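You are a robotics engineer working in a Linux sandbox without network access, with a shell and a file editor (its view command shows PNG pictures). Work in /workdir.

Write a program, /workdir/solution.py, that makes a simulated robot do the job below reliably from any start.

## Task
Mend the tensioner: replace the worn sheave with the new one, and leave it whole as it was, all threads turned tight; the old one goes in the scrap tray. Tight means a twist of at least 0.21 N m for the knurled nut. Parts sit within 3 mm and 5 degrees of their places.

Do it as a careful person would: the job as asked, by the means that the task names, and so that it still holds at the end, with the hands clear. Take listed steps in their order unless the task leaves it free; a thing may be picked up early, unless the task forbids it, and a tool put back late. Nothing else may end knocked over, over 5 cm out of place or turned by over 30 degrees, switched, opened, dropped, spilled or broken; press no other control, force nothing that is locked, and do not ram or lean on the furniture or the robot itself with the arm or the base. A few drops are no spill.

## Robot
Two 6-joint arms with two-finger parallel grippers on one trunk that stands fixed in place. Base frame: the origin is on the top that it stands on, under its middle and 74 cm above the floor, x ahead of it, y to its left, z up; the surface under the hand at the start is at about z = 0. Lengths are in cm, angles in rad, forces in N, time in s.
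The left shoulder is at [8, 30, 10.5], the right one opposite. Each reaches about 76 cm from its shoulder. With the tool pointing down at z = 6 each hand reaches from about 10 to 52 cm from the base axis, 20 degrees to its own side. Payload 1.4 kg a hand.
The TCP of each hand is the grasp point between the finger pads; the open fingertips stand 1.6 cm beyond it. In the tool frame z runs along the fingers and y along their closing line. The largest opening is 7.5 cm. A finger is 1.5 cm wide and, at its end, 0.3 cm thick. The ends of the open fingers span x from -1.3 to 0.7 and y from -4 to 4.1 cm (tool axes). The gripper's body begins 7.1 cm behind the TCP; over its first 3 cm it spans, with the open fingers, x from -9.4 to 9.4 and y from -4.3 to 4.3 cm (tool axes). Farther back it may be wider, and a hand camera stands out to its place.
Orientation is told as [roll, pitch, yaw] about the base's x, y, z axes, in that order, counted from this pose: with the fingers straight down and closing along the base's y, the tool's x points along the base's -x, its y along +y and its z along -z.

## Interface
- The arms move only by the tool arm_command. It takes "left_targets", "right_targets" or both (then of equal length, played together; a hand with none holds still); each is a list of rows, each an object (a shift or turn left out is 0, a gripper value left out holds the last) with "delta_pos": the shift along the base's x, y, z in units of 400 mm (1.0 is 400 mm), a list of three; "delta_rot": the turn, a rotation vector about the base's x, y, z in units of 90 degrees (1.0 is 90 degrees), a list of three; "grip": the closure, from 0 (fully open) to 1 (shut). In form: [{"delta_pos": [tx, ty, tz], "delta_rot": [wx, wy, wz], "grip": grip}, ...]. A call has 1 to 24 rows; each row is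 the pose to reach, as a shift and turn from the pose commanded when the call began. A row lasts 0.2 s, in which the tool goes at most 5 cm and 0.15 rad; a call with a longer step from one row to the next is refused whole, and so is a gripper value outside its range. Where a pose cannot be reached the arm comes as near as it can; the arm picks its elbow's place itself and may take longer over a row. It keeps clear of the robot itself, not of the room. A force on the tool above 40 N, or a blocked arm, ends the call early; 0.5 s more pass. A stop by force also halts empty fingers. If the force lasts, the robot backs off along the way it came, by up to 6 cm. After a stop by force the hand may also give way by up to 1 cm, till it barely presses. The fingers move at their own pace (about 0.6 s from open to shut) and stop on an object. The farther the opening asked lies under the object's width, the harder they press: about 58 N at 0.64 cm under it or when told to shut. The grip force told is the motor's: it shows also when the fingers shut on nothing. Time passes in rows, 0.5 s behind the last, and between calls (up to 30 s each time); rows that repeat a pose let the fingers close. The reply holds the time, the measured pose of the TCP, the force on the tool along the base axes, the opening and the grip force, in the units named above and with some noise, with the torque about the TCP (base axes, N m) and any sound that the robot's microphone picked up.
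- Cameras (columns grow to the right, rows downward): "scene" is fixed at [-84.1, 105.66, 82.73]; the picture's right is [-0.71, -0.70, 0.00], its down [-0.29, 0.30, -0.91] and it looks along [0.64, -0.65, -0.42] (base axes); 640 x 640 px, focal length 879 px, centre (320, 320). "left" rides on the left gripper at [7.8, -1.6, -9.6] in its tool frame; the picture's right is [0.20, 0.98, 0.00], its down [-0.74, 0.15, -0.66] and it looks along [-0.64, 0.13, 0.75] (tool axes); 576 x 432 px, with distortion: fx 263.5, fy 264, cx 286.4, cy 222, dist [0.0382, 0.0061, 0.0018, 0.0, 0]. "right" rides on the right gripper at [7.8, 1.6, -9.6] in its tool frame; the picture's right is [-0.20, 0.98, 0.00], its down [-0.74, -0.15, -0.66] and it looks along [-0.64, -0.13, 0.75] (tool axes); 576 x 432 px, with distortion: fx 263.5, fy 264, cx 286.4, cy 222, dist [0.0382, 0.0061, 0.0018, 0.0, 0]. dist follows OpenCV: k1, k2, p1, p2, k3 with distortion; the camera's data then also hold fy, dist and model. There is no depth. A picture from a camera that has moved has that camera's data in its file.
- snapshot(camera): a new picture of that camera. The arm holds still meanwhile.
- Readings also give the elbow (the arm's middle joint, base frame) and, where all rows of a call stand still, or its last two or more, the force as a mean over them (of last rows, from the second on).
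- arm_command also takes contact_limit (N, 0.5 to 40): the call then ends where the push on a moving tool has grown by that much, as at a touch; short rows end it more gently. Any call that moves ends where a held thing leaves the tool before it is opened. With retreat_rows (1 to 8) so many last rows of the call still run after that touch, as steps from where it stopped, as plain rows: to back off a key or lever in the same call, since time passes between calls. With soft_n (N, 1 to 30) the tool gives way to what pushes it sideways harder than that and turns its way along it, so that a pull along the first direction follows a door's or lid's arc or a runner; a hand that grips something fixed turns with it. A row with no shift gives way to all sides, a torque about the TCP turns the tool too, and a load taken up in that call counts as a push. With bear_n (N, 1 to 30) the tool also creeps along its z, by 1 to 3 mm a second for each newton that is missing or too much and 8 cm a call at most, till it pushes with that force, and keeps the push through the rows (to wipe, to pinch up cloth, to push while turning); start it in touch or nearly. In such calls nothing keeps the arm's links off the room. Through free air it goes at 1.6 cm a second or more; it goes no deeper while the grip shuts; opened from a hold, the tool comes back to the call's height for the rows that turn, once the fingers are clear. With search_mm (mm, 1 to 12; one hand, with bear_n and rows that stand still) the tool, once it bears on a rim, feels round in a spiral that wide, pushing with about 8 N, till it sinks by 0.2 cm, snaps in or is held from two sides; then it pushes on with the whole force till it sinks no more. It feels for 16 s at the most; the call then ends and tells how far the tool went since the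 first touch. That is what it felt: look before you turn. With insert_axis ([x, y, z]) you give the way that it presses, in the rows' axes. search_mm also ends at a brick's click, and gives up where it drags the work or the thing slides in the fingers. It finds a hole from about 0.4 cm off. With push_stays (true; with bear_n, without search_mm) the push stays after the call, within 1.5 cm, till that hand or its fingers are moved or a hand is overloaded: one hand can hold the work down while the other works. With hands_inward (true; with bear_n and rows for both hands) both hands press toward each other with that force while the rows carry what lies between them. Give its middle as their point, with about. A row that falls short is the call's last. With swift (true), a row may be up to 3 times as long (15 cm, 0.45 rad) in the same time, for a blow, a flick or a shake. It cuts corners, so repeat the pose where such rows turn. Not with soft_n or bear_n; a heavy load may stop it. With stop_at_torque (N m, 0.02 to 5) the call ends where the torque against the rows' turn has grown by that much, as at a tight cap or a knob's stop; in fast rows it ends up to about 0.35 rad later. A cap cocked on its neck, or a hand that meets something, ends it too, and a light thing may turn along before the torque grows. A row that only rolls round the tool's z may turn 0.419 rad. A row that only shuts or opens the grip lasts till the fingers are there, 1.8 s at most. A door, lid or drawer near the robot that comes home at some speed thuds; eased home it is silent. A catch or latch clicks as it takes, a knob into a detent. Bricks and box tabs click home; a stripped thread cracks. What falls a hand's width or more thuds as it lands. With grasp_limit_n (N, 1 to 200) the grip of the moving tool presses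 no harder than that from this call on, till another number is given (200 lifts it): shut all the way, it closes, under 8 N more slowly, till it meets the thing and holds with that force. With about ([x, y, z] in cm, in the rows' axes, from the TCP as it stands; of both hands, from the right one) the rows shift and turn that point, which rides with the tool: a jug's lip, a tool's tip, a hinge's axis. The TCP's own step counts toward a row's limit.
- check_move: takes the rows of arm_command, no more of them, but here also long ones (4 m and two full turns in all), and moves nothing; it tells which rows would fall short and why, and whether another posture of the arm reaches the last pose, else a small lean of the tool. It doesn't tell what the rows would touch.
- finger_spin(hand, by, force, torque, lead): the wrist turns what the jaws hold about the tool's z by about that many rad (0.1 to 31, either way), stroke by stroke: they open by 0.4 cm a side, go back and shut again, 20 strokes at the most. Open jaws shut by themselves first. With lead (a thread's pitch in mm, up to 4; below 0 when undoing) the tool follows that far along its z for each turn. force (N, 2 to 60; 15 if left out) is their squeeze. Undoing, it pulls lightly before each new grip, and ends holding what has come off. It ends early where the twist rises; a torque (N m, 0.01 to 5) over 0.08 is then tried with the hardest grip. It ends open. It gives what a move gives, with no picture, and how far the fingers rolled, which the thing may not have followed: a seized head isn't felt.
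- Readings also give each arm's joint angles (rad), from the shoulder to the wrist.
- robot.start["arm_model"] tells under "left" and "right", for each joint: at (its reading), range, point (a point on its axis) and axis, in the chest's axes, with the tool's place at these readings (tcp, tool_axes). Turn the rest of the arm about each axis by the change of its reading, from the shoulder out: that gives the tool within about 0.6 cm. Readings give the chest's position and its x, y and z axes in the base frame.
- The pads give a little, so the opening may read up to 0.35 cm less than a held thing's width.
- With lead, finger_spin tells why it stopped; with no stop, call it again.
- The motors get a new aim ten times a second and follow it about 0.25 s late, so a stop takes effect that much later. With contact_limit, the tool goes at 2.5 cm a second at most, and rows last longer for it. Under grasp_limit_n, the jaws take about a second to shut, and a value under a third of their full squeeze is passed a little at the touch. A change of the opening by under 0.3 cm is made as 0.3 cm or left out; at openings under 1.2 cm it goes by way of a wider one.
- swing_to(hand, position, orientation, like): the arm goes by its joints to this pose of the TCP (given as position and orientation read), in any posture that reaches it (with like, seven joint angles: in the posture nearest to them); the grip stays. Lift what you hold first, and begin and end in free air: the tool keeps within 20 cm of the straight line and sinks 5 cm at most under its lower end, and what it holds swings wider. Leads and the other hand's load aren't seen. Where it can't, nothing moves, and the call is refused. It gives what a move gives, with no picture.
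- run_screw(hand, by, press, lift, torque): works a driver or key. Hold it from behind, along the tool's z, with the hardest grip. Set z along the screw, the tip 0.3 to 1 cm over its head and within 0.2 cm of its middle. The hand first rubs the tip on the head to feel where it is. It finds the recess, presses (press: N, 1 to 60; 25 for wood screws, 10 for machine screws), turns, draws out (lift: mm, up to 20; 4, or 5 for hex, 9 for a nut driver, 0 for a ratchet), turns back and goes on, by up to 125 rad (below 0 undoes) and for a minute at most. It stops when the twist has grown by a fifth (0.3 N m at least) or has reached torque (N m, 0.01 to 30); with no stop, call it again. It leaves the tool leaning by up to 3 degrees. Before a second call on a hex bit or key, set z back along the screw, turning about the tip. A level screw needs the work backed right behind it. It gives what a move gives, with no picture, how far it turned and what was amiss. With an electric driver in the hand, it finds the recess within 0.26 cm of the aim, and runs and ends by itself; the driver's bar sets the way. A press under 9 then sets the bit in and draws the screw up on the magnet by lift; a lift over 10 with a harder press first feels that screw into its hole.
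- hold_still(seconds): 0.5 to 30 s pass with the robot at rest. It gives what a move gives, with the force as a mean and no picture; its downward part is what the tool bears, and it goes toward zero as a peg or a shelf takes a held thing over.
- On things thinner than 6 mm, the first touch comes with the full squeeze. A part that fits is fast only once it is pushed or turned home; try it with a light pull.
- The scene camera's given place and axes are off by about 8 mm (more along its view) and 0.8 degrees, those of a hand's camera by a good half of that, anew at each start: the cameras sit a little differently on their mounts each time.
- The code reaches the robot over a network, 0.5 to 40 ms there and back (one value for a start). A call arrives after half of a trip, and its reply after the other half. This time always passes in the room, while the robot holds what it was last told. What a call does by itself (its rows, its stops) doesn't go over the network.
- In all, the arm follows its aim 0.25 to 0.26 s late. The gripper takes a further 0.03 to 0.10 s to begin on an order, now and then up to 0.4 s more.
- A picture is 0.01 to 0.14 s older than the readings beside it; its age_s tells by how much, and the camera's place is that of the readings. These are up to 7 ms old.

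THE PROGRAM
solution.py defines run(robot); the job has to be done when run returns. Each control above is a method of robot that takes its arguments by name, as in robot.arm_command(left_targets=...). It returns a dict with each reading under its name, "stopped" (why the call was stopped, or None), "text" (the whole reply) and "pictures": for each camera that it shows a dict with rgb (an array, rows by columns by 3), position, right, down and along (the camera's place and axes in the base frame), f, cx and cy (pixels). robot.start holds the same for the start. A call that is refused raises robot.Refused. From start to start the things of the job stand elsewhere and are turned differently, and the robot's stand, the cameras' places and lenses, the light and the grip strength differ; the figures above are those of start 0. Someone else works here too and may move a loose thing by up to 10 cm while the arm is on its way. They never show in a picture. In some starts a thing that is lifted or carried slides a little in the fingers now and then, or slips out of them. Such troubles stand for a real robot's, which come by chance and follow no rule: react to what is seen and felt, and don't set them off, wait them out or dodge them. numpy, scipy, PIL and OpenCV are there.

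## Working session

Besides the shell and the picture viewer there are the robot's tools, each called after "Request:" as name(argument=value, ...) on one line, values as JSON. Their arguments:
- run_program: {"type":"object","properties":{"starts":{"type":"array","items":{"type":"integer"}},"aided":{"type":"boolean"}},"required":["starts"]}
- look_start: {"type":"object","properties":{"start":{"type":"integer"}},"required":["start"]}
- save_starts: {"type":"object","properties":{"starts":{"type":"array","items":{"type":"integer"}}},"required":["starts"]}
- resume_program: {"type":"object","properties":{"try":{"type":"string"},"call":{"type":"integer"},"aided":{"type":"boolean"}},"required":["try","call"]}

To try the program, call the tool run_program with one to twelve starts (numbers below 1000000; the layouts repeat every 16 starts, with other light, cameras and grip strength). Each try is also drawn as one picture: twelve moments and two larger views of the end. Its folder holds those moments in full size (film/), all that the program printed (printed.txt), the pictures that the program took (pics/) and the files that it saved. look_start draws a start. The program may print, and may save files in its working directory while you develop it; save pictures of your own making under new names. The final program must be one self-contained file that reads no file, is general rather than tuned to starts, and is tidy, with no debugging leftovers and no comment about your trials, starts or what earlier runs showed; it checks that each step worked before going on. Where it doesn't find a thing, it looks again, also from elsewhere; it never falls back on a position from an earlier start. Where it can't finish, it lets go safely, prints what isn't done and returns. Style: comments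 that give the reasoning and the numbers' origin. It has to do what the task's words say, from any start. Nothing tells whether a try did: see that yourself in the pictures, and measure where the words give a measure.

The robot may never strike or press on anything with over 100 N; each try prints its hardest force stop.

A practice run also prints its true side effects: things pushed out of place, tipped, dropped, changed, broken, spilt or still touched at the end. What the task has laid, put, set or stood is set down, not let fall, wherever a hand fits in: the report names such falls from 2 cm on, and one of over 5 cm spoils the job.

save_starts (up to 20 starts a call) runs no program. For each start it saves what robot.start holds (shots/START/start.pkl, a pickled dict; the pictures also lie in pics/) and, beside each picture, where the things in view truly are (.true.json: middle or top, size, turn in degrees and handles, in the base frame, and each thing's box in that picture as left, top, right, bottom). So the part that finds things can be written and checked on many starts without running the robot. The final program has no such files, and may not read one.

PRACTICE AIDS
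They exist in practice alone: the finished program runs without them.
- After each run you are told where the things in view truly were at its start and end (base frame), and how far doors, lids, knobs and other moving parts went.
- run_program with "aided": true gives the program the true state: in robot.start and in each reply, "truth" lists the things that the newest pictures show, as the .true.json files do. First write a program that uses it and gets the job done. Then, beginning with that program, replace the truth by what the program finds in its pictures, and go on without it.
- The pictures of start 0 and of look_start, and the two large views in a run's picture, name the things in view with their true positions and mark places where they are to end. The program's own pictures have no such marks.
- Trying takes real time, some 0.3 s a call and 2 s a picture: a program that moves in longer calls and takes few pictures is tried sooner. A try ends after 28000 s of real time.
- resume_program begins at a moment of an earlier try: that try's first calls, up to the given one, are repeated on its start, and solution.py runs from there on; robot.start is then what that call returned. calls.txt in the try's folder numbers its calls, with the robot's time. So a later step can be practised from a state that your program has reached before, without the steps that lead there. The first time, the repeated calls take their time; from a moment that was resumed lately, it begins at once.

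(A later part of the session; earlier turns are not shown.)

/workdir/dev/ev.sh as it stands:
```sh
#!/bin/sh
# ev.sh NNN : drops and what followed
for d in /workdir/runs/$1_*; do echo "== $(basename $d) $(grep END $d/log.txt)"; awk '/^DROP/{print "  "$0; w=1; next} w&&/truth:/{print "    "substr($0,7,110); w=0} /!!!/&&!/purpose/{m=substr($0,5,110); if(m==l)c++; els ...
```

```bash
cd /workdir; cat src/e_bench.py; cat dev/dbg.py
```

```text
# ---------------------------------------------------------------- what is on the bench
# How far a thing may be off its last known pose (cm and rad, own axes).
LYING = np.array([.5, .5, .001, .0001, .0001, .1])
TUMBLED = np.array([.5, .5, .5, .15, .15, .15])
SEATED = np.array([.07, .07, .02, .002, .002, .005])    # the bores leave 0.11 cm
ON_POST = np.array([.05, .05, .3, .002, .002, .005])
IN_HAND = np.array([.12, .02, .2, .01, .03, .01])       # the pads fix y, but let it slide and swing
FINE, WIDE = (8, 4, 2, 2), (24, 14, 8, 4, 2, 2)         # px within which edges are sought, round by round


class Thing:
    """`pose` is in the base frame, in the tool's while the thing is held, and None while it is missing.
    A `mounted` thing is on the tensioner, so that the hand's pose can be taken from it. A `fallen` one
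    may lie any way up, and on top of other things."""

    def __init__(self, name, kind, seat=None):
        self.name, self.kind, self.seat = name, kind, seat
        self.pose, self.mounted, self.last = seat, seat is not None, None
        self.seen = self.fallen = False

    @property
    def loose(self):
        return TUMBLED if self.fallen else LYING

    def body(self, pose, held, spread):
        if spread is not None and self.kind.round:      # a fit can't tell how a round thing is turned
            spread = np.r_[spread[:5], 1e-5]
        return Body(self.kind.solid, pose, held, spread)

    def lose(self, where, fallen=False):
        self.pose, self.mounted, self.last, self.fallen = None, False, where, self.fallen or fallen


class Bench:
    """Keeps track of the things and of the hands by fitting their drawings to the hand cameras' pictures."""

    def __init__(self):
        self.new, self.tray = Thing('new sheave', SHEAVE), Thing('scrap tray', TRAY)
        self.things = []
        DBG.bench = self
        self.bare = np.zeros(GROUND.shape[:2], bool)

    def assemble(self, pose):
        self.plate, self.bar = Thing('plate', PLATE, pose), Thing('tie bar', BAR, pose @ at(0, 0, BAR_Z, 90 * DEG))
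        self.nuts, self.stacks = [], []
        for side, y in (('right', -POST_Y), ('left', POST_Y)):
            self.nuts.append(Thing(f'{side} nut', NUT, pose @ at(0, y, NUT_Z)))
            self.stacks.append([Thing(f'{side} {name}', kind, pose @ at(0, y, z)) for name, kind, z in zip(
                ('lower sheave', 'lower spacer', 'upper sheave', 'upper spacer'), (SHEAVE, SPACER) * 2, STACK_Z)])
        self.things = [self.plate, self.bar, self.new, self.tray] + self.nuts + self.stacks[0] + self.stacks[1]

    def bodies(self, arm, gauged=()):
        """All known things as bodies. Loose ones may have been moved, and `gauged` ones may sit at another height."""
        def spread(t):
            if t.mounted:
                return None if t is self.plate else ON_POST if t in gauged else SEATED
            return IN_HAND if t is arm.held else t.loose

        return {t: t.body(t.pose, t is arm.held, spread(t)) for t in self.things if t.pose is not None}

    def known(self, arm):
        """The known things and the robot, as the camera has them."""
        bodies = [*self.bodies(arm).values(), *arm.hand_bodies(), Body(ROBOT, np.eye(4))]
        return [b.in_camera(arm.pose, arm.mount) for b in bodies]

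    def register(self, arm, free, doubt, rough):
        """Fits the arm's picture. Gives the hand's pose, its covariance and the bodies."""
        bodies = self.bodies(arm, free)
        everything, start = [*bodies.values(), *arm.hand_bodies()], None
        if rough:
            fixed = [i for i, t in enumerate(bodies) if t.mounted]
            R = rough_turn(arm.view, Edges(arm.view, self.known(arm), fixed, pitch=8))
            start = arm.pose @ arm.mount @ frame(R) @ inv(arm.mount)
        return *fit(arm.view, arm.pose, doubt, arm.mount, everything, WIDE if rough else FINE, start), bodies

    def look(self, arm, *free):
        """Takes a picture and updates the hand, what it holds and the `free` things, marking each as seen or not."""
        arm.snapshot()
        doubt = arm.doubt
        unsure = np.trace(doubt[3:, 3:]) > (1.2 * DEG) ** 2     # over 5 px: too far for the fine search
        for rough in (unsure, True):
            pose, left, bodies = self.register(arm, free, doubt, rough)
            fixed = [b for t, b in bodies.items() if t.mounted]
            agrees = share(fixed) > 0.55 or sum(b.expected for b in fixed) < 60
            if agrees:
                break
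            arm.fault_doubt = arm.fault_doubt + np.diag((0.2 * FAULTS) ** 2)
            doubt = arm.doubt
        DBG.look(arm, pose, left, bodies, free)
        if not agrees:
            raise Mishap('the tensioner does not look as expected')
        arm.learn(pose, left)
        for t, b in bodies.items():
            t.seen = share([b]) > t.kind.proof
            if t is arm.held:
                self.follow(arm, t, b)
            elif t.mounted:
                if t.seen and t in free:
                    t.pose = at_height(t.pose, b.pose[2, 3])
            elif b.expected > max(15, 0.4 * self.whole(arm, t.kind, t.pose)):       # else it is hidden or far
                if t.seen:
                    t.pose = b.pose
                if not t.seen or t in free and (t.fallen or share([b]) < t.kind.proof + 0.15):
                    t.lose(t.pose)
                    self.spot(arm, t, b if t.seen else None)
        for t in self.things:
            if t.pose is None and t not in bodies:
                self.spot(arm, t)

    def whole(self, arm, kind, pose):
        """About how many edge points a thing would show if nothing hid it."""
        return kind.girth * arm.view.focal[0] / (PITCH * norm(pose[:3, 3] - (arm.pose @ arm.mount)[:3, 3]))

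    def fit_alone(self, arm, thing, pose, spread):
        """Fits one thing from a rough pose, with the hand and all else fixed."""
        body = thing.body(pose, thing is arm.held, spread)
        others = [Body(b.solid, b.pose, b.carried, used=False) for t, b in self.bodies(arm).items() if t is not thing]
        fit(arm.view, arm.pose, np.eye(6) * 1e-8, arm.mount, [body] + others + arm.hand_bodies(), WIDE[1:])
        DBG.spot(arm, thing, pose, body)
        return body

    def follow(self, arm, thing, body):
        """Updates the held part. If it fits badly, it may have slid or swung farther than a fine fit follows."""
        if body.matched < 0.65 * body.expected - 5:
            starts = [at(x, 0, z) @ thing.pose @ frame(turn([0, swing, 0]))
                      for x, z, swing in product((-.4, .4), (0, .6), (-.2, .2))]
            other = max((self.fit_alone(arm, thing, pose, 4 * IN_HAND) for pose in starts), key=lambda b: b.matched)
            if share([other]) > max(0.6, share([body]) + 0.15):
                body = other
        thing.seen = share([body]) > thing.kind.proof
        if thing.seen and body.matched > 20:        # fewer points don't tell its distance
            thing.pose = body.pose

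    def spot_tensioner(self, arm):
        """Fits the tensioner to a new picture: where the other hand saw it, or round anything like its
        red bar. Gives the hand's position in the tensioner's frame."""
        arm.snapshot()
        hand = [b.in_camera(arm.pose, arm.mount) for b in arm.hand_bodies()]
        before = [self.plate.pose] if self.things else []
        yaw = yaw_of(before[0]) if before else 0     # its two ends are alike
        guesses = [at(*bar[:2, 3], 0, yaw + wrap(yaw_of(bar) - 90 * DEG - yaw, np.pi))
                   for bar in sightings(arm.view, arm.pose @ arm.mount, hand, BAR, BAR_Z)]
        for guess in before + guesses:
            self.assemble(guess)
            pose, _, bodies = self.register(arm, (), np.diag(np.repeat([2, .08], 3) ** 2), True)
            DBG.look(arm, pose, _, bodies, ())
            # The leaflet's flat drawings match under half of the edges.
            if share(bodies.values()) > 0.6 and sum(b.matched for b in bodies.values()) > 100:
                self.assemble(at_height(upright(arm.pose @ inv(pose) @ guess), 0))
                return (inv(guess) @ pose)[:2, 3]
        self.things = []
        for pose in before:
            self.assemble(pose)
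        return None

    def anchor(self, seen, read):
        """Places the tensioner by the two hands' positions, which the motors tell far better than their angles."""
        yaw = np.arctan2(*(read[1] - read[0])[::-1]) - np.arctan2(*(seen[1] - seen[0])[::-1])
        self.assemble(at(*np.mean(read, 0), 0, yaw) @ at(*-np.mean(seen, 0)))

    def brownness(self, arm, sheaves):
        """For each sheave, how many of its edge points are brown, less those that are yellow."""
        order = list(self.bodies(arm))
        edges = Edges(arm.view, self.known(arm), [order.index(t) for t in sheaves])
        inside = edges.uv - 3 * edges.normal
        vote = arm.view.shows(BROWN, inside, YELLOW) - arm.view.shows(YELLOW, inside, BROWN)
        return np.array([vote[edges.body == order.index(t)].sum() for t in sheaves])

    def note_bare(self, arm):
        uv, expected = level(arm.view, arm.pose @ arm.mount, self.known(arm), 0)
        self.bare |= (expected == TABLE) & (arm.view.shows(TABLE, uv, GREY) > 0.5)

    def spot(self, arm, thing, body=None):
        """Seeks a missing thing in the arm's picture, unless a doubtful fit, `body`, remains the best."""
        kind, found = thing.kind, [] if body is None else [body]
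        last = np.eye(4) if thing.last is None else thing.last
        # It may have been moved by 10 cm, or have bounced; the leaflet's drawings of it lie farther off.
        within = thing.last is None or np.linalg.norm(GROUND - last[:2, 3], axis=-1) < 14
        for z in LEVELS if thing.fallen else [0]:
            for place in sightings(arm.view, arm.pose @ arm.mount, self.known(arm), kind, z, within):
                for tumble in kind.tumbles if thing.fallen else [np.eye(4)]:
                    other = self.fit_alone(arm, thing, place @ tumble, 2 * thing.loose)
                    # A mere glimpse of the outline may be such a drawing, too.
                    glimpse = min(0.4, kind.proof + 0.05) * self.whole(arm, kind, other.pose)
                    if other.matched > glimpse and share([other]) > kind.proof + 0.1 and self.rests(thing, other.pose):
                        found.append(other)
        thing.seen = bool(found)
        if found:
            best = max(found, key=lambda b: b.matched - (b.expected - b.matched) / 2).pose
            thing.pose = max((best @ twin for twin in kind.twins), key=lambda T: np.sum(T[:3, :3] * last[:3, :3]))

    def rests(self, thing, pose):
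        """Whether a thing at this pose would lie on something, as nearly as one picture tells its distance."""
        skin = apply(pose, thing.kind.solid.skin)
        return not thing.fallen or abs(min(skin[:, 2].min(), self.clearance(skin, thing))) < 0.8

    def clearance(self, points, but):
        """How near points come to the known things, but for one."""
        return min(t.kind.solid.distance(apply(inv(t.pose), points)).min()
                   for t in self.things if t.pose is not None and t is not but)

    def is_bare(self, kind, pose):
        """Whether a thing would have 1.5 cm of free bench round it."""
        under = kind.margin(apply(inv(pose), np.c_[GROUND.reshape(-1, 2), np.zeros(self.bare.size)])[:, :2]) < 1.5
        return self.bare.ravel()[under].mean() > 0.97


import pickle, os, time, sys, traceback
np.set_printoptions(suppress=True, linewidth=220, precision=2)
_say=print
_log=open('log.txt','a')
def print(*a,**k): _say(*a,**k); _say('!!!',*a,**k,file=_log,flush=True)
def _p(*a,**k): _say(*a,**k,file=_log,flush=True)
class DBG:
    n=0; last=None; base=0; reply=None; t0=time.time()
    @staticmethod
    def fit(view,edges,off,found,seen): DBG.last=(view,edges,off,found,seen)
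    @staticmethod
    def draw(tag='',sc=1.5,path=None):
        view,e,off,found,seen=DBG.last
        im=cv2.resize(np.clip(view.rgb*view.white,0,255).astype(np.uint8)[:,:,::-1],None,fx=sc,fy=sc,interpolation=cv2.INTER_CUBIC)
        for u,s,n,o,g in zip(e.uv,seen,e.normal,off,found):
            p=s-n*o
            q=tuple(np.round(((p+.5)*sc-.5)*16).astype(int))
            cv2.circle(im,q,16,((0,255,0) if abs(o)<1.2 else (255,255,0)) if g else (255,0,255),-1,cv2.LINE_AA,4)
        if path: cv2.imwrite(path,im); return
        os.makedirs('fit',exist_ok=True)
        cv2.imwrite(f'fit/{DBG.n:03d}_{tag}.jpg',im,[cv2.IMWRITE_JPEG_QUALITY,80]); DBG.n+=1
    @staticmethod
    def call(arm): return DBG.base+getattr(arm.robot,'_n',0)
    @staticmethod
    def extra(r): return [l for l in r['text'].split('\n') if not (l.startswith(('t:','left_','right_','chest')) or 'joints allow' in l)]
    @staticmethod
    def sent(arm,r,T,options):
        x=gap(T,arm.read); P=arm.pose
        _p(f"   [{DBG.call(arm)}] t={r['t']} {arm.name[0]} pos",P[:3,3],'spin',round(np.degrees(arm.spin(P))),'lag',x[:3],np.degrees(x[3:]).round(1),'F',np.array(r[arm.name+'_ft_force']),'w',arm.opening,r[arm.name+'_finger_force'],options or '',r['stopped'] or '',DBG.extra(r) or '')
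    @staticmethod
    def look(arm,pose,left,bodies,free):
        s=gap(arm.pose,pose); DBG.draw(arm.name[0]+str(DBG.call(arm)))
        fixed=[b for t,b in bodies.items() if t.mounted]
        K={id(v):k for k,v in globals().items() if isinstance(v,Kind)}
        with open('looks.pkl','ab') as f: pickle.dump(dict(n=DBG.n-1,shot=DBG.shots-1,call=DBG.call(arm),arm=arm.name,pose=pose,prior=arm.pose,doubt=arm.doubt,read=arm.read,joints=arm.joints,mount=arm.mount,opening=arm.opening,truth=DBG.reply.get('truth'),missing=[dict(name=t.name,kind=K[id(t.kind)],last=t.last,fallen=t.fallen) for t in DBG.things() if t.pose is None],
            things=[dict(name=t.name,kind=K[id(t.kind)],before=t.pose,pose=b.pose,held=b.carried,mounted=t.mounted,fallen=t.fallen,spread=b.spread,matched=b.matched,expected=b.expected) for t,b in bodies.items()]),f)
        _p(f'  look {DBG.n-1} [{DBG.call(arm)}] {arm.name[0]} pos',pose[:3,3],'surprise',s[:3],np.degrees(s[3:]).round(1),'sd',np.sqrt(np.diag(left))[:3].max().round(2),f'{sum(b.matched for b in fixed)}/{sum(b.expected for b in fixed)}',
           *[f'| {t.name} {b.matched}/{b.expected} {(pose@b.pose if b.carried else b.pose)[:3,3]}'+(f' ax {np.degrees((pose@b.pose)[:2,2]).round(1)} in {b.pose[:3,3]}' if b.carried else '')+(f' tilt {np.degrees(tilt_of(b.pose)):.0f}' if t.fallen else '')+('' if t.kind.round else f' yaw {np.degrees(yaw_of(pose@b.pose if b.carried else b.pose)):.1f}') for t,b in bodies.items() if b.spread is not None and not t.mounted and b.expected or t in free])
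    @staticmethod
    def spot(arm,thing,pose,body):
        if body.matched>0.4*body.expected+2: _p(f'  spot',thing.name,pose[:3,3],'->',body.pose[:3,3],f'yaw {np.degrees(yaw_of(body.pose)):.0f} tilt {np.degrees(tilt_of(body.pose)):.0f} {body.matched}/{body.expected}')
    @staticmethod
    def note(*a): _p('      ',*a)
    @staticmethod
    def step(job,steps):
        n=DBG.call(job.arms[0])-1
        _p('STEP',steps[0][0].name,steps[0][1],'call',n,'real',round(time.time()-DBG.t0),'cpu',round(time.process_time()))
        th=job.bench.things; K={id(v):k for k,v in globals().items() if isinstance(v,Kind)}
        d=dict(call=n,W=job.bench.plate.pose,bare=job.bench.bare,things=[{**t.__dict__,'kind':K[id(t.kind)]} for t in th],steps=[(th.index(t),p) for t,p in steps],
               arms=[{k:v for k,v in a.__dict__.items() if k not in('robot','view','held')} for a in job.arms])
        pickle.dump(d,open(f'ck_{n}.pkl','wb'))
    @staticmethod
    def resume(robot,path):
        d=pickle.load(open('/workdir/runs/'+path,'rb')); job=Job.__new__(Job); job.arms=[]; DBG.base=d['call']
        for v in d['arms']:
            a=Arm.__new__(Arm); a.__dict__.update(v); a.robot=robot; a.held=None; job.arms.append(a)
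        b=job.bench=Bench(); b.assemble(d['W']); b.bare=d['bare']
        for t,v in zip(b.things,d['things']): t.__dict__.update({**v,'kind':globals()[v['kind']]})
        P={p:p for p in(PARK,SCRAP,SEAT)}
        return job,[(b.things[i],P[p]) for i,p in d['steps']]
import gc
DBG.things=lambda: DBG.bench.things
class Spy:
    def __init__(s,r): s._r=r
    def __getattr__(s,k): return getattr(s._r,k)
    def snapshot(s,**k):
        r=DBG.reply=s._r.snapshot(**k); DBG.shots=getattr(DBG,'shots',0)+1
        old=getattr(DBG,'truth',{}); DBG.truth=old; new=[]
        for t in r.get('truth') or []:
            if 'centre' in t:
                key=(t['name'],tuple(t['centre']),t['tilt'])
                if key not in old: old[key]=1; new.append(f"{t['name']} {t['centre']} y{t['yaw']} t{t['tilt']}")
        if new: _p('      truth:','; '.join(new))
        return r
```

```bash
cd /workdir; sed -n 1,290p src/f_job.py
```

```text
# ---------------------------------------------------------------- the job
CROSS_Z = 12.2      # things travel at this height: the nuts' tops (10.9), the arm's sag (0.6) and 0.7 to spare
# The hand leans outward by one of the first three, and so reaches 40, 45 or 49 cm at that height. The others
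# serve in tight places. Beyond -40 degrees the gripper's body would meet the bench, and beyond 42 the camera.
LEANS = np.array([8, 14, 20, 0, -10, -20, -30, -40, 28]) * DEG
STEEPEST = (-40 * DEG, 42 * DEG)
SPINS = np.array([0, 30, -30, 60, -60, 90, -90]) * DEG
PRESS = 0.35        # an aim this far below a touch presses with 4 N
TIGHT = 0.38        # N m over the joints' friction: 0.21 asked, plus four times the reading's noise
PARK, SCRAP, SEAT = 'on the bench', 'in the scrap tray', 'on the tensioner'


class Job:
    def __init__(self, robot):
        self.arms = [Arm(robot, 'right'), Arm(robot, 'left')]
        self.bench = Bench()
        self.todo = ['find the tensioner', 'mend it']

    # -- getting about
    def rise(self, arm, step=1.5):
        """Goes up until the fingers and what they hold clear everything, leaning outward if the reach needs it."""
        if arm.lowest(arm.pose) < CROSS_Z - 0.7:
            top, axis = arm.over(arm.pose, CROSS_Z), turn(arm.heading(arm.pose[:, 3]) * UP)[:, 1]
            poses = [moved(top, np.r_[0, 0, 0, -lean * DEG * axis]) for lean in range(0, 25, 3)]
            arm.go(next(filter(arm.reaches, poses), top), step)

    def rest(self, arm):
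        if not arm.resting:
            self.rise(arm)
            arm.cross(arm.outlook(-25 * DEG * arm.inward, 22))
            arm.resting = True

    def travel(self, arm, T, opening=None):
        for other in self.arms:
            if other is not arm:
                self.rest(other)
        arm.resting = False
        self.rise(arm)
        arm.cross(T, opening)

    def settle(self, arm, wanted, tolerance, *free):
        """Brings the hand to the pose that `wanted` gives, which may change with each picture."""
        for _ in range(4):
            for _ in range(4):      # friction swallows the first corrections
                if arm.off(wanted()) > 0.7 * tolerance:
                    arm.steer(wanted())
            self.watch(arm, *free)
            if arm.off(wanted()) < tolerance:
                return
        if arm.off(wanted()) > 0.5:
            raise Mishap('the hand does not get to its place')

    def watch(self, arm, *free):
        """Looks, and makes sure that the held part and the free things are where they should be."""
        before = [thing.pose for thing in free]
        self.bench.look(arm, *free)
        if arm.held and arm.opening < arm.held.kind.width - 0.8:
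            raise Mishap(f'the {arm.held.name} has left the fingers')
        for thing, pose in zip(free, before):
            if not thing.mounted and (not thing.seen or norm(gap(pose, thing.pose) * np.repeat([1, 4], 3)) > 2):
                raise Mishap(f'the {thing.name} is not where it was')

    # -- finding things
    def outlooks(self, arm):
        """Views that cover all that a hand reaches, the middle of the bench first."""
        return [arm.outlook(heading * DEG * arm.inward, radius)
                for heading, radius in ((68, 16), (28, 16), (-12, 16), (-50, 16), (-20, 28), (20, 28), (55, 28))]

    def outlook_on(self, arm, point, short):
        """A view from `short` cm before a point."""
        heading = np.clip(arm.heading(point) * arm.inward, -80 * DEG, 72 * DEG) * arm.inward     # short of the mast
        return arm.outlook(heading, np.clip(arm.radius(point) - short, 16, 33))

    def find_tensioner(self, arm):
        """Gives the hand's position as seen from the tensioner, and as read."""
        near = [self.outlook_on(arm, self.bench.plate.pose[:, 3], short) for short in (8, 14) if self.bench.things]
        for T in near + self.outlooks(arm):
            self.travel(arm, T, 7.5)
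            seen = self.bench.spot_tensioner(arm)
            arm.fit_mount()
            if seen is not None:
                return seen, arm.read[:2, 3]
        raise Mishap('the tensioner is nowhere to be seen')

    def survey(self):
        """Finds the tensioner, and learns each arm's errors on it while looking round. Gives the worn sheave."""
        bench = self.bench
        self.find_tensioner(self.arms[0])
        bench.anchor(*zip(*[self.find_tensioner(arm) for arm in self.arms]))
        sheaves = [t for stack in bench.stacks for t in stack[::2]]
        brown = np.zeros(len(sheaves))
        for arm in self.arms[::-1]:
            for T in [self.outlook_on(arm, bench.plate.pose[:, 3], short) for short in (16, 8)] + self.outlooks(arm)[:4]:
                self.travel(arm, T)
                self.glance(arm)
                brown += bench.brownness(arm, sheaves)
        DBG.note('brown', brown)
        if brown.max() < 10:
            raise Mishap('no sheave looks worn')
        worn = sheaves[brown.argmax()]
        worn.name, worn.kind = 'worn sheave', WORN
        return worn

    def glance(self, arm):
        self.bench.look(arm)
        self.bench.note_bare(arm)

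    def search(self, thing):
        """Looks for a missing thing: round its last place, then everywhere."""
        if thing.last is not None:
            point = thing.last[:, 3]
            for arm, short in product(self.nearest(point), (8, 16, 0)):
                if thing.pose is None:
                    self.peer(arm, self.outlook_on(arm, point, short), thing)
        for arm in self.arms:
            for T in self.outlooks(arm):
                if thing.pose is None:
                    thing.last = None
                    self.peer(arm, T, thing)
        if thing.pose is None:
            thing.fallen = thing.kind is not TRAY
            raise Mishap(f'the {thing.name} is nowhere to be seen')

    def peer(self, arm, T, thing):
        """Looks for the thing from a pose. A drawing on the leaflet would seem to move when the camera does."""
        self.travel(arm, T, None if arm.held else 7.5)
        self.glance(arm)
        if thing.pose is not None:
            first = thing.pose
            arm.cross(arm.outlook(arm.heading(T[:, 3]), arm.radius(T[:, 3]) + (5 if arm.radius(T[:, 3]) < 22 else -5)))
            self.bench.look(arm, thing)
            if thing.pose is not None and norm(gap(first, thing.pose)[:3]) > 2.5:
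                thing.lose(first)

    # -- planning
    def nearest(self, *points):
        return sorted(self.arms, key=lambda arm: max(map(arm.radius, points)))

    def has_room(self, arm, thing, stance, grip, opening):
        """Whether the hand can come straight down to its grip on the thing, and go up again, clear of all else."""
        hand = stance @ grip
        points = np.concatenate([apply(raised(hand, dz), hand_skin(opening)) for dz in (0, 2, 5)])
        # The leaflet, too pale to be made out, begins 12 cm behind the tensioner's middle and leans back.
        leaflet = max(self.bench.plate.pose[0, 3] + 12, hand[0, 3] + 6) + points[:, 2] / 2
        return ((points[:, 0] < leaflet).all() and ROBOT.distance(points).min() > 0.5
                and self.bench.clearance(points, thing) > 0.15
                and arm.reaches(hand) and arm.reaches(raised(hand, CROSS_Z - thing.kind.bottom(stance))))

    def stances(self, arm, thing, grip, pose, any_yaw=False):
        """Turnings of the thing, put at a pose, in which the hand has room with this grip."""
        straight = arm.heading(pose[:, 3]) - yaw_of(pose @ grip)
        for yaw in straight + SPINS if any_yaw or thing.kind.round else [0]:
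            turned = moved(pose, np.r_[0, 0, 0, yaw * UP])
            if self.has_room(arm, thing, turned, grip, thing.kind.opening):
                yield turned

    def holds(self, arm, kind, pose, plain):
        """Stances and grips for a part at a pose, the best first: all, or only the `plain` ones."""
        turned = [facing(pose, arm.heading(pose[:, 3]) + spin) for spin in SPINS] if kind.round else [pose]
        # The bar can be taken from either side and, at a pinch, off its middle.
        shifts = [[np.eye(4)]] if kind.round else [[at(x, 0, 0, yaw) for yaw in (0, np.pi)] for x in (0, 3, -3)]
        for sides, rank in product(shifts[:1] if plain else shifts, range(3 if plain else len(LEANS))):
            for stance, side in product(turned, sides):
                # A part that is not upright is taken leaning so that the hand can turn it up as far as may be.
                roll = np.arctan2(stance[2, 0], stance[2, 2])
                quarters = int(wrap(roll + 45 * DEG) // (90 * DEG))
                leans = sorted(LEANS, key=lambda lean: abs(lean - quarters * 30 * DEG)) if quarters else LEANS
                if abs(stance[2, 1]) < 0.6:     # else one finger would have to get under it
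                    yield stance, side @ kind.grip(leans[rank], quarters)

    def way(self, thing, start, goal):
        """An arm, grip and stance to take the thing at `start` such that it can be put at `goal`, if one is given."""
        kind = thing.kind
        floor = kind.bottom(start)
        for arm in self.nearest(start[:, 3], (start if goal is None else goal)[:, 3]):
            for stance, grip in self.holds(arm, kind, start, goal is not None):
                points = apply(grip, hand_skin(kind.opening))
                if (kind.solid.distance(points).min() > 0.1 and apply(stance, points)[:, 2].min() > floor + 0.1
                        and self.has_room(arm, thing, stance, grip, kind.opening)
                        and (goal is None or next(self.stances(arm, thing, grip, goal), None) is not None)):
                    return arm, grip, stance
        return None

    def parking(self, arm, thing, grip, goal):
        """A free place on the bench from which the held thing can go on to `goal`; as nearly upright as the hand gets it."""
        bench, kind = self.bench, thing.kind
        closing, fingers = grip[:3, 1], grip[:3, 2]
        lean = np.arctan2(fingers @ np.cross(closing, UP), -fingers[2])
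        attitude = frame(turn((lean - np.clip(lean, *STEEPEST)) * closing))
        attitude[2, 3] = -kind.bottom(attitude)
        # Near its seat, but such that a push of 10 cm leaves it in reach and clear of the robot and the leaflet.
        spots = GROUND[::4, ::4][bench.bare[::4, ::4]]
        radius, mast, seat = (np.linalg.norm(spots - point, axis=1) for point in (arm.foot, 0, thing.seat[:2, 3]))
        cramped = np.maximum([21 - radius, radius - 36, 20 - mast, spots[:, 0] - thing.seat[0, 3], abs(spots[:, 1]) - 48], 0)
        for x, y in spots[np.argsort(seat + 5 * cramped.sum(0))]:
            if bench.clearance(np.array([(x, y, 0.6)]), thing) < kind.half.min() + 3.5:
                continue
            for pose in self.stances(arm, thing, grip, at(x, y) @ attitude, any_yaw=True):
                skin = apply(pose, kind.solid.skin)
                if (bench.clearance(skin, thing) > 3.5 and ROBOT.distance(skin).min() > 1.5
                        and bench.is_bare(kind, upright(pose)) and self.way(thing, at(x, y, 0, yaw_of(pose)), goal)):
                    return pose
                if kind.round:
                    break
        raise Mishap(f'there is no room for the {thing.name}')

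    # -- taking
    def approach(self, arm, thing, grip, opening):
        """Brings the hand to 2.2 cm above a pose in the thing's frame."""
        self.travel(arm, arm.over(thing.pose @ grip, CROSS_Z), opening)
        if arm.lowest(thing.pose @ grip) + 6 < CROSS_Z:
            arm.go(raised(thing.pose @ grip, 6))
        self.watch(arm, thing)
        self.settle(arm, lambda: raised(thing.pose @ grip, 2.2), 0.25, thing)

    def take(self, thing, arm, grip, stance):
        thing.pose = stance
        self.approach(arm, thing, grip, thing.kind.opening)
        self.settle(arm, lambda: thing.pose @ grip, 0.15, thing)
        if thing.kind is NUT and thing.mounted:
            self.unscrew(arm, thing, grip)
        else:
            self.shut(arm, thing)
        # The closing fingers have centred and squared the part.
        pose = inv(arm.pose) @ thing.pose
        square = inv(grip)
        square[[0, 2], 3] = pose[[0, 2], 3]
        thing.pose, thing.mounted, thing.fallen, arm.held = square, False, False, thing
        self.rise(arm, 0.6)
        self.watch(arm)

    def shut(self, arm, thing):
        arm.grip(0)
        if abs(arm.opening - thing.kind.width + 0.1) > 0.45:
            arm.grip(thing.kind.opening)
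            raise Mishap(f'the fingers missed the {thing.name}')

    def drag(self, thing):
        """Draws a part that no grip fits toward the open, with the shut fingertips pressed on its top.
        One that stands on edge is tipped over onto its underside that way."""
        bench, kind = self.bench, thing.kind
        skin = apply(thing.pose, kind.solid.skin)
        middle = apply(thing.pose, kind.height / 2 * UP)
        top = at(*middle[:2], skin[np.linalg.norm(skin - middle, axis=1) < kind.half.min() + 0.8, 2].max())
        ways = [4 * turn(yaw * DEG * UP)[:, 0] for yaw in range(0, 360, 30)]
        if abs(thing.pose[2, 2]) < 0.5:
            ways = [way for way in ways if way @ thing.pose[:3, 2] < -3 or not kind.round and way @ thing.pose[:3, 2] > 3]

        def room(way):
            path = np.concatenate([skin + s * way + 0.3 * UP for s in (0.25, 0.5, 0.75, 1)])
            return sum(min(bench.clearance(points, thing), ROBOT.distance(points).min()) for points in np.split(path, 4))

        for way, arm, lean, spin in product(sorted(ways, key=room)[::-1], self.nearest(middle), LEANS, SPINS):
            hand = arm.over(top @ at(0, 0, 0, arm.heading(middle) + spin) @ kind.grip(lean), top[2, 3])
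            grip = inv(thing.pose) @ hand
            if all(self.has_room(arm, thing, at(*s * way) @ thing.pose, grip, 0) for s in (0, 1)):
                break
        else:
            raise Mishap(f'no hand can get at the {thing.name}')
        DBG.note('drag', way, lean / DEG, spin / DEG)
        self.approach(arm, thing, grip, 0)
        arm.go(raised(thing.pose @ grip, 0.3), 0.5)
        self.sink(arm, top[2, 3] - 0.8, top[2, 3] + 0.3)
        arm.line(raised(arm.aim, -PRESS))
        thing.lose(at(*way) @ thing.pose, fallen=True)
        arm.line(at(*way) @ arm.aim, 0.4)

    # -- putting
    def holding(self, arm, pose):
        """The hand's pose that has the held part at a pose."""
        return pose @ inv(arm.held.pose)

    def lower(self, arm, z):
        """Aims the held part straight down at a height, looks, and gives the height that it has come to."""
        arm.steer(raised(arm.pose, z - (arm.pose @ arm.held.pose)[2, 3]), 0.3)
        self.watch(arm)
        return (arm.pose @ arm.held.pose)[2, 3]

    def let_go(self, arm, mounted):
        thing = arm.held
        arm.send([arm.read])        # a pressing hand would spring down as it opens
        arm.grip(thing.kind.opening)
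        thing.pose, thing.mounted, arm.held = arm.pose @ thing.pose, mounted, None

    def set_down(self, arm, goal, floor, *free):
        """Puts the held part on the bench or, with that among the free things, in the tray."""
        thing = arm.held

        def above(dz):
            return lambda: arm.over(self.holding(arm, goal()), floor + dz)
```

```bash
cd /workdir; sed -n 290,560p src/f_job.py; cat dev/drops.py dev/ed.py
```

```text
            return lambda: arm.over(self.holding(arm, goal()), floor + dz)

        self.travel(arm, above(CROSS_Z - floor)())
        arm.go(above(6)())
        self.watch(arm, *free)
        self.settle(arm, above(4), 0.4, *free)
        if not free and self.bench.clearance(apply(goal(), thing.kind.solid.skin), thing) < 1.5:
            raise Mishap(f'the place for the {thing.name} is no longer free')
        self.settle(arm, above(1.2), 0.3)
        arm.line(raised(arm.aim, -0.7), 0.35)
        self.sink(arm, floor - 0.8, floor + 0.8)
        DBG.note('touch at', arm.lowest(arm.pose) - floor, arm.pose[:2, 3])
        if arm.lowest(arm.pose) > floor + 0.6:
            raise Mishap(f'something is under the {thing.name}')
        self.let_go(arm, False)
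        if tilt_of(goal()) < 5 * DEG:
            thing.pose = at_height(upright(thing.pose), floor)
            arm.go(raised(arm.pose, 4.5), 0.7)
            self.watch(arm, thing)
        else:
            DBG.note('turned to', tilt_of(goal()) / DEG)
            thing.lose(thing.pose, fallen=True)
            self.rise(arm, 0.7)

    def wiggle(self, arm):
        """Feels round with the pressed part: 0.45 cm outdoes the joints' friction and a miss of 0.15."""
        centre = arm.aim
        radii = 0.45 * np.minimum(np.arange(2, 24) / 16, 1)
        arm.send([moved(centre, np.r_[r * np.cos(0.9 * k), r * np.sin(0.9 * k), 0, 0, 0, 1.2 * DEG * np.sin(2.1 * k)])
                  for k, r in enumerate(radii)] + [centre] * 2)
        self.watch(arm)
        return (arm.pose @ arm.held.pose)[2, 3]

    def sink(self, arm, z, top):
        """Lowers the hand or its part to a height, unless it touches below `top`: after a step of 0.2 cm that the
        hand hardly follows it presses with under 4 N, and a spacer swings in the fingers only from 6 N on."""
        for _ in range(12):
            before = arm.read[2, 3]
            if arm.lowest(arm.pose) < z:
                break
            arm.send([raised(arm.aim, -0.2)])
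            if before - arm.read[2, 3] < 0.07 and arm.lowest(arm.pose) < top:
                break

    def enter(self, arm, seat):
        """Gets the held part onto its post. The bores leave 0.11 cm, less than the joints' friction, which
        however repeats: so after a miss the same dip is made again, shifted by what it missed. If that
        fails too, the dips search round, first along the camera's view, in which it sees least well."""
        rim = arm.held.kind.rim
        depth = 0.16 if arm.held.kind is NUT else 0.4        # a nut's thread begins 0.3 inside
        if rim < STUD_TOP:
            self.settle(arm, lambda: self.holding(arm, at_height(seat, STUD_TOP + 0.7)), 0.2)
        self.settle(arm, lambda: self.holding(arm, at_height(seat, rim + 1)), 0.08)
        for x, y in 0.13 * np.array([(0, 0), (1, 0), (-1, 0), (0, 1), (0, -1), (2, 0), (-2, 0), (0, 0)]):
            above = arm.aim
            arm.line(raised(above, -0.7), 0.35)
            self.sink(arm, rim - depth - 0.1, rim + 0.3)
            self.watch(arm)
            if (arm.pose @ arm.held.pose)[2, 3] < rim - depth:
                return
            miss = gap(arm.pose @ arm.held.pose, seat @ at(x, y)) * (1, 1, 0, 1, 1, 1)
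            DBG.note('missed by', miss)
            arm.line(moved(above, miss), 0.4)
            self.watch(arm)
        raise Mishap(f'the {arm.held.name} does not go on its post')

    def mount(self, arm, seat):
        thing, home = arm.held, seat[2, 3]
        self.travel(arm, self.holding(arm, at_height(seat, CROSS_Z)))
        self.watch(arm)
        self.enter(arm, seat)
        if thing.kind is NUT:
            self.screw_on(arm, thing)
        else:
            z = self.lower(arm, home - PRESS)
            for _ in range(3):
                if z > home + 0.2:
                    self.lower(arm, home - PRESS)
                    z = self.wiggle(arm)
            if z > home + 0.2:
                raise Mishap(f'the {thing.name} sticks on its post')
            self.let_go(arm, True)
            thing.pose = seat
        arm.go(raised(arm.pose, 3), 0.7)
        self.watch(arm, thing)
        if not thing.seen or abs(thing.pose[2, 3] - home) > 0.2:
            raise Mishap(f'the {thing.name} is not down on its seat')
        thing.pose = thing.seat

    # -- the nuts
    def round_nut(self, arm, nut, grip, spin, dz=0.):
        """The hand's pose on the nut, turned about the stud. The hand leans, so the wrist alone can't do this."""
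        return at(*nut.seat[:2, 3], nut.pose[2, 3] + dz, arm.heading(nut.seat[:, 3]) + spin) @ grip

    def span(self, arm, nut, grip):
        """How far to either side the hand can turn the nut, even at the stud's top."""
        dz = STUD_TOP + 0.4 - nut.pose[2, 3]
        for span in np.array([92, 80, 65, 50]) * DEG:
            if all(arm.reaches(self.round_nut(arm, nut, grip, side * span, dz)) for side in (-1, 1)):
                return span
        return 35 * DEG

    def stroke(self, arm, nut, grip, end, dz, **options):
        """Turns the hand about the stud: swiftly, unless it is to stop at a torque."""
        start, step = arm.spin(arm.pose), (8 if options else 16) * DEG
        spins = np.linspace(start, end, int(abs(end - start) / step) + 2)[1:]
        aims = [arm.as_read(self.round_nut(arm, nut, grip, spin, dz)) for spin in spins]
        return arm.send(aims + aims[-1:], **options or {'swift': True})

    def regrip(self, arm, nut, grip, spin, sag):
        """Takes the nut anew at another spin. Gives the sag, by which strokes have to be aimed too high."""
        if arm.opening < NUT.opening - 0.5:
            arm.grip(NUT.opening)
        self.stroke(arm, nut, grip, spin, sag)
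        low = self.round_nut(arm, nut, grip, spin)[2, 3] - arm.pose[2, 3]
        if abs(low) > 0.15:
            sag = np.clip(sag + low, -0.3, 1.)
            arm.go(self.round_nut(arm, nut, grip, spin, sag))
        self.shut(arm, nut)
        return sag

    def unscrew(self, arm, nut, grip):
        """Ends with the freed nut in the fingers. Its thread is 6 turns of 0.125 cm long."""
        span, sag = self.span(arm, nut, grip), 0.2
        self.stroke(arm, nut, grip, -span / 2, sag)
        self.watch(arm)
        for _ in range(int(9 * np.pi / span)):
            sag = self.regrip(arm, nut, grip, -span, sag)
            if nut.pose[2, 3] < NUT_Z + 0.5:
                self.stroke(arm, nut, grip, span, sag)
            else:
                # A nut that is pressed jams at the thread's end, so the last turns lift a little.
                # Then a pull of 9 N tells whether it is off.
                z = arm.pose[2, 3]
                self.stroke(arm, nut, grip, span, sag + 0.2, stop_at_torque=0.3)
                spin = arm.spin(arm.pose)
                arm.go(self.round_nut(arm, nut, grip, spin, sag + 0.9), 0.25)
                if arm.pose[2, 3] > z + 0.4:
                    nut.pose = upright(arm.pose @ inv(grip))
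                    return
                arm.go(self.round_nut(arm, nut, grip, spin, sag))
            self.watch(arm, nut)
            DBG.note('nut z', nut.pose[2, 3])
        arm.grip(NUT.opening)
        raise Mishap(f'the {nut.name} does not come off')

    def screw_on(self, arm, nut):
        """Runs the held nut, which sits on the stud's end, down and tightens it. Ends with open fingers."""
        grip, held = NUT.grip(np.arccos(-arm.pose[2, 2])), inv(nut.pose)
        held = at(0, 0, 0, -yaw_of(held)) @ held
        nut.pose, nut.mounted, arm.held = at_height(nut.seat, (arm.pose @ nut.pose)[2, 3]), True, None
        span, sag, friction = self.span(arm, nut, grip), 0.2, []
        self.stroke(arm, nut, held, -span, -0.3, stop_at_torque=0.3)
        for _ in range(int(10 * np.pi / span)):
            self.watch(arm, nut)
            DBG.note('nut z', nut.pose[2, 3], arm.torque)
            sag = self.regrip(arm, nut, grip, span, sag)
            left = nut.pose[2, 3] - NUT_Z
            press = 0.45 if left > 0.55 else 0.1        # till the thread has surely caught
            if self.stroke(arm, nut, grip, -span, sag - press, **{'stop_at_torque': 0.15} if left < 0.2 else {}):
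                friction.append(abs(arm.torque))
                continue
            self.watch(arm, nut)
            if nut.pose[2, 3] < NUT_Z + 0.15 and self.tighten(arm, nut, grip, sag, np.median(friction or [0.1])):
                arm.go(self.round_nut(arm, nut, grip, arm.spin(arm.pose), sag))
                arm.grip(NUT.opening)
                return
        arm.grip(NUT.opening)
        raise Mishap(f'the {nut.name} does not run down')

    def tighten(self, arm, nut, grip, sag, friction):
        """The twist grows by 0.08 N m in 3 degrees, and the fingers would slip at 0.75."""
        self.regrip(arm, nut, grip, 20 * DEG, sag)
        twists = [0]
        for spin in np.arange(17, -20, -3) * DEG:
            arm.send([arm.as_read(self.round_nut(arm, nut, grip, spin, sag))] * 2)
            twists.append(arm.torque - friction)
            DBG.note('twist', arm.torque, friction)
            if np.mean(twists[-2:]) > TIGHT:
                return True
        return np.mean(twists[-5:]) > 0.28      # weak fingers slip sooner; five readings leave less doubt

    # -- whole moves
    def goal(self, thing, place):
        return at_height(self.bench.tray.pose, TRAY_FLOOR) if place is SCRAP else thing.seat

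    def carry(self, thing, place):
        """One leg of a part's way. Tells whether it has arrived; if no one hand can do it, it is put down between them."""
        bench = self.bench
        arm = next((arm for arm in self.arms if arm.held is thing), None)
        for missing in [thing] + [bench.tray] * (place is SCRAP):
            if missing.pose is None:
                self.search(missing)
        goal = self.goal(thing, place)
        # A part that has fallen, or is still in hand after a mishap, may sit askew, so it is put down and taken anew.
        onward = place is not PARK and not thing.fallen and (arm is None or place is SCRAP)
        if arm is None:
            way = onward and self.way(thing, thing.pose, goal)
            if not way:
                onward, way = False, self.way(thing, thing.pose, None)
            if not way:
                self.drag(thing)
                return False
            arm = way[0]
            self.take(thing, *way)
        grip = inv(thing.pose)
        stance = next(self.stances(arm, thing, grip, goal), None) if onward else None
        if stance is None:
            spot = self.parking(arm, thing, grip, goal)
            self.set_down(arm, lambda: spot, 0)
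            return place is PARK and not thing.fallen
        if place is SEAT:
            self.mount(arm, stance)
        else:
            self.set_down(arm, lambda: at(*bench.tray.pose[:2, 3], TRAY_FLOOR, yaw_of(stance)), TRAY_FLOOR, bench.tray)
        return True

    def bring(self, thing, place):
        for _ in range(12):
            try:
                if self.carry(thing, place):
                    return
            except Mishap as mishap:
                print(f'Trying again: {mishap}.')
                self.recover()
        raise Mishap(f'the {thing.name} could not be put {place}')

    def recover(self):
        for arm in self.arms:
            if arm.held and arm.opening < arm.held.kind.width - 0.8:
                arm.held.lose(upright(arm.pose @ arm.held.pose), fallen=True)
                arm.held = None

    def mend(self):
        bench = self.bench
        worn = self.survey()
        for thing in (bench.new, bench.tray):
            self.search(thing)
        bench.new.seat = worn.seat
        stack = next(stack for stack in bench.stacks if worn in stack)
        above = bench.nuts + [bench.bar] + stack[:stack.index(worn):-1]
        steps = [(t, PARK) for t in above] + [(worn, SCRAP)] + [(t, SEAT) for t in [bench.new] + above[::-1]]
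        self.steps(steps)

    def steps(self, steps):
        while steps:
            self.todo = [f'put the {thing.name} {place}' for thing, place in steps]
            DBG.step(self, steps)
            self.bring(*steps.pop(0))
        self.todo = []
        for arm in self.arms:
            self.rest(arm)


def run(robot):
    job = Job(robot)
    try:
        job.mend()
    except Mishap as mishap:
        print(f'Given up: {mishap}. Not done: {"; ".join(job.todo)}.')
P_DROP,MAX_DROPS,KINDS=0.45,4,(NUT,SPACER,BAR,SHEAVE,WORN)
def print(*a,**k): _say('!!!',*a,**k,file=_log,flush=True)
def exp(robot):
    seed=int(os.getcwd().split('start')[-1]); rng=np.random.default_rng(seed)
    job=Job(robot); travel=job.travel; bring=job.bring; st=dict(n=0,armed=False)
    def brought(thing,place):
        p=P_DROP*(0.4 if thing.kind in (SHEAVE,WORN) else 1)
        st['armed']=thing.kind in KINDS and st['n']<MAX_DROPS and rng.random()<p
        bring(thing,place)
    def travelled(arm,T,opening=None):
        if arm.held and st['armed']:
            st['armed']=False; st['n']+=1; thing=arm.held
            a=arm.pose; x=gap(a,T); d=rng.uniform(0,min(12,norm(x[:3])))
            mid=moved(a,x*d/norm(x[:3]))
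            az=rng.uniform(0,6.28); ang=rng.uniform(0,(30 if thing.kind in (NUT,SPACER) else 12))*DEG
            tip=moved(mid,np.r_[0,0,0,ang*np.cos(az),ang*np.sin(az),0])
            tip=arm.over(tip,CROSS_Z)
            arm.go(tip if arm.reaches(tip) else mid)
            on=moved(arm.aim,np.r_[x[:3]/norm(x[:3])*2,0,0,0])
            _p('DROP',thing.name,(arm.pose@thing.pose)[:3,3],round(ang/DEG))
            arm.send([on],thing.kind.width+0.8); arm.grip(0)
            raise Mishap('dropped on purpose')
        travel(arm,T,opening)
    job.travel,job.bring=travelled,brought
    try: job.mend(); _say('done',st['n'])
    except Mishap as m: print('Given up',m); _say('given up',m,st['n'])
    _p('END real',round(time.time()-DBG.t0),'cpu',round(time.process_time()))
def sub(p,old,new):
    p='/workdir/src/'+p; s=open(p).read(); assert s.count(old)==1,(p,old,s.count(old)); open(p,'w').write(s.replace(old,new))
def between(p,a,b,new):
    p='/workdir/src/'+p; s=open(p).read(); i=s.index(a); j=s.index(b,i); open(p,'w').write(s[:i]+new+s[j:])
A,B,C,D,E,F='a_geometry.py b_vision.py c_shapes.py d_arm.py e_bench.py f_job.py'.split()
```

```bash
cd /workdir; sh dev/ev.sh 035 2>&1 | cut -c1-150 | head -230
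```

```text
== 035_start40000 END real 1708 cpu 582
  DROP tie bar [21.62  7.39 12.23] 5
    truth: tie bar [15.6, 8.4, 0.5] y-94.0 t180
  DROP new sheave [24.22 23.66 11.92] 11
    truth: sheave [23.1, 25.0, 2.1] y56.0 t12; knurled nut [25.4, 22.4, 0.9] y-133.0 t12
  DROP tie bar [21.26  7.68 11.91] 10
    truth: tie bar [9.5, 7.3, 0.5] y-84.0 t0
  DROP left nut [26.21 18.84 12.5 ] 17
    truth: knurled nut [39.4, 37.0, 1.4] y82.0 t90
           drag [4. 0. 0.] 20.0 0.0
    Trying again: the left nut is not where it was.
           drag [4. 0. 0.] 28.0 0.0
           drag [ 2.   -3.46  0.  ] 20.0 0.0
      x10
    Given up the left nut could not be put on the tensioner
== 035_start40001 END real 904 cpu 255
  DROP right nut [ 30.21 -10.43  11.92] 3
    truth: knurled nut [14.9, -17.6, 0.7] y-20.0 t180; scrap tray [24.0, -25.9, 1.6] y-91.0 t0
    Trying again: the right nut is not where it was.
    Trying again: there is no room for the right nut.
      x10
    Given up the right nut could not be put on the bench
== 035_start40002 END real 1400 cpu 233
  DROP left nut [30.76  1.76 11.57] 29
    truth: knurled nut [19.6, 4.6, 0.7] y-180.0 t0
    Trying again: the left nut is not where it was.
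  DROP right upper spacer [ 30.48 -21.6   12.37] 9
    truth: shaft spacer [33.3, -18.3, 0.5] y-99.0 t0
      x2
    Trying again: the right upper spacer is not where it was.
      x4
    Trying again: the hand does not get to its place.
  DROP right upper spacer [ 30.16 -19.31  12.57] 15
    truth: shaft spacer [29.6, -19.6, 0.5] y148.0 t180
== 035_start40003 END real 1512 cpu 274
  DROP left nut [22.39 -5.11 12.44] 24
    truth: knurled nut [22.0, -4.5, 7.2] y-82.0 t0
  DROP tie bar [ 25.44 -21.1   12.37] 3
    truth: tie bar [29.7, -22.5, 1.8] y-144.0 t178; knurled nut [25.3, -28.1, 0.7] y161.0 t0
    Trying again: the hand does not get to its place.
  DROP right upper spacer [ 27.93 -33.25  12.17] 29
    truth: shaft spacer [27.2, -32.7, 0.5] y-134.0 t0
== 035_start40004 END real 1769 cpu 458
    Trying again: the right arm stopped: stopped in row 3 (right hand): the held thing left the tool; the commande
  DROP right nut [25.26  1.7  12.08] 17
    truth: knurled nut [25.8, 1.6, 11.6] y-116.0 t0
    Trying again: the right nut is not where it was.
  DROP left nut [24.91  2.9  12.26] 21
    truth: knurled nut [25.9, 17.7, 0.7] y-76.0 t0
  DROP tie bar [19.31 -7.57 12.07] 2
    truth: shaft spacer [25.5, -10.5, 8.0] y-90.0 t1; tie bar [13.9, -8.9, 0.5] y-93.0 t180
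    Trying again: the right upper spacer is not where it was.
  DROP tie bar [17.26 -8.75 12.19] 1
    truth: tie bar [17.2, -8.4, 0.5] y-86.0 t180
           drag [-4.  0.  0.] 8.0 0.0
== 035_start40005 END real 1495 cpu 367
  DROP tie bar [30.34  8.97 12.88] 8
    truth: tie bar [21.0, 6.7, 1.4] y-85.0 t44; knurled nut [18.3, 11.8, 0.7] y-175.0 t0; knurled nut [19.4, 0.0, 
           drag [0. 4. 0.] 8.0 0.0
           drag [0. 4. 0.] 8.0 0.0
           drag [0. 4. 0.] 8.0 0.0
           drag [0. 4. 0.] 8.0 0.0
  DROP right upper spacer [25.61 -5.75 11.92] 29
    truth: shaft spacer [24.8, -4.5, 1.7] y-88.0 t0
    Trying again: the right upper spacer is not where it was.
  DROP worn sheave [29.13 -7.14 12.69] 12
    truth: worn sheave [26.7, -9.4, 1.9] y-101.0 t10
  DROP right upper spacer [29.03 -3.02 12.41] 8
    truth: shaft spacer [8.7, -11.7, 1.3] y22.0 t90
           drag [-2.    3.46  0.  ] 14.0 59.99999999999999
      x5
    Trying again: the right arm stopped: out of reach.
           drag [2.   3.46 0.  ] 8.0 -29.999999999999996
    Trying again: the right upper spacer is not where it was.
    Trying again: the right arm stopped: out of reach.
      x2
    Trying again: the hand does not get to its place.
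      x2
    Given up the right upper spacer could not be put on the tensioner
== 035_start40006 END real 1269 cpu 293
  DROP left nut [27.04 -4.68 12.13] 7
    truth: knurled nut [27.5, -3.7, 7.2] y-91.0 t0
    Trying again: the left nut is not where it was.
           drag [3.46 2.   0.  ] 14.0 0.0
           drag [-3.46  2.    0.  ] 8.0 0.0
           turned to 56.569226154075395
  DROP right upper spacer [ 29.49 -20.15  12.39] 28
    truth: shaft spacer [27.9, -22.3, 1.1] y-118.0 t38
      x6
    Trying again: the right arm stopped: out of reach.
      x11
    Given up the right upper spacer could not be put on the bench
== 035_start40007 END real 644 cpu 42
== 035_start40008 END real 491 cpu 82
  DROP left nut [30.41 -4.2  12.09] 9
    truth: knurled nut [5.5, 2.8, 0.7] y8.0 t180
    Trying again: no hand can get at the left nut.
      x11
    Given up the left nut could not be put on the bench
== 035_start40009 END real 1197 cpu 197
  DROP right upper spacer [30.77 -6.29 11.92] 0
    truth: shaft spacer [31.6, -21.5, 0.5] y-164.0 t0
  DROP right nut [25.82 -6.18 12.27] 9
    truth: knurled nut [24.8, -10.8, 2.6] y97.0 t90
    Trying again: the hand does not get to its place.
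    Trying again: the right arm stopped: out of reach.
      x10
    Given up the right nut could not be put on the tensioner
```

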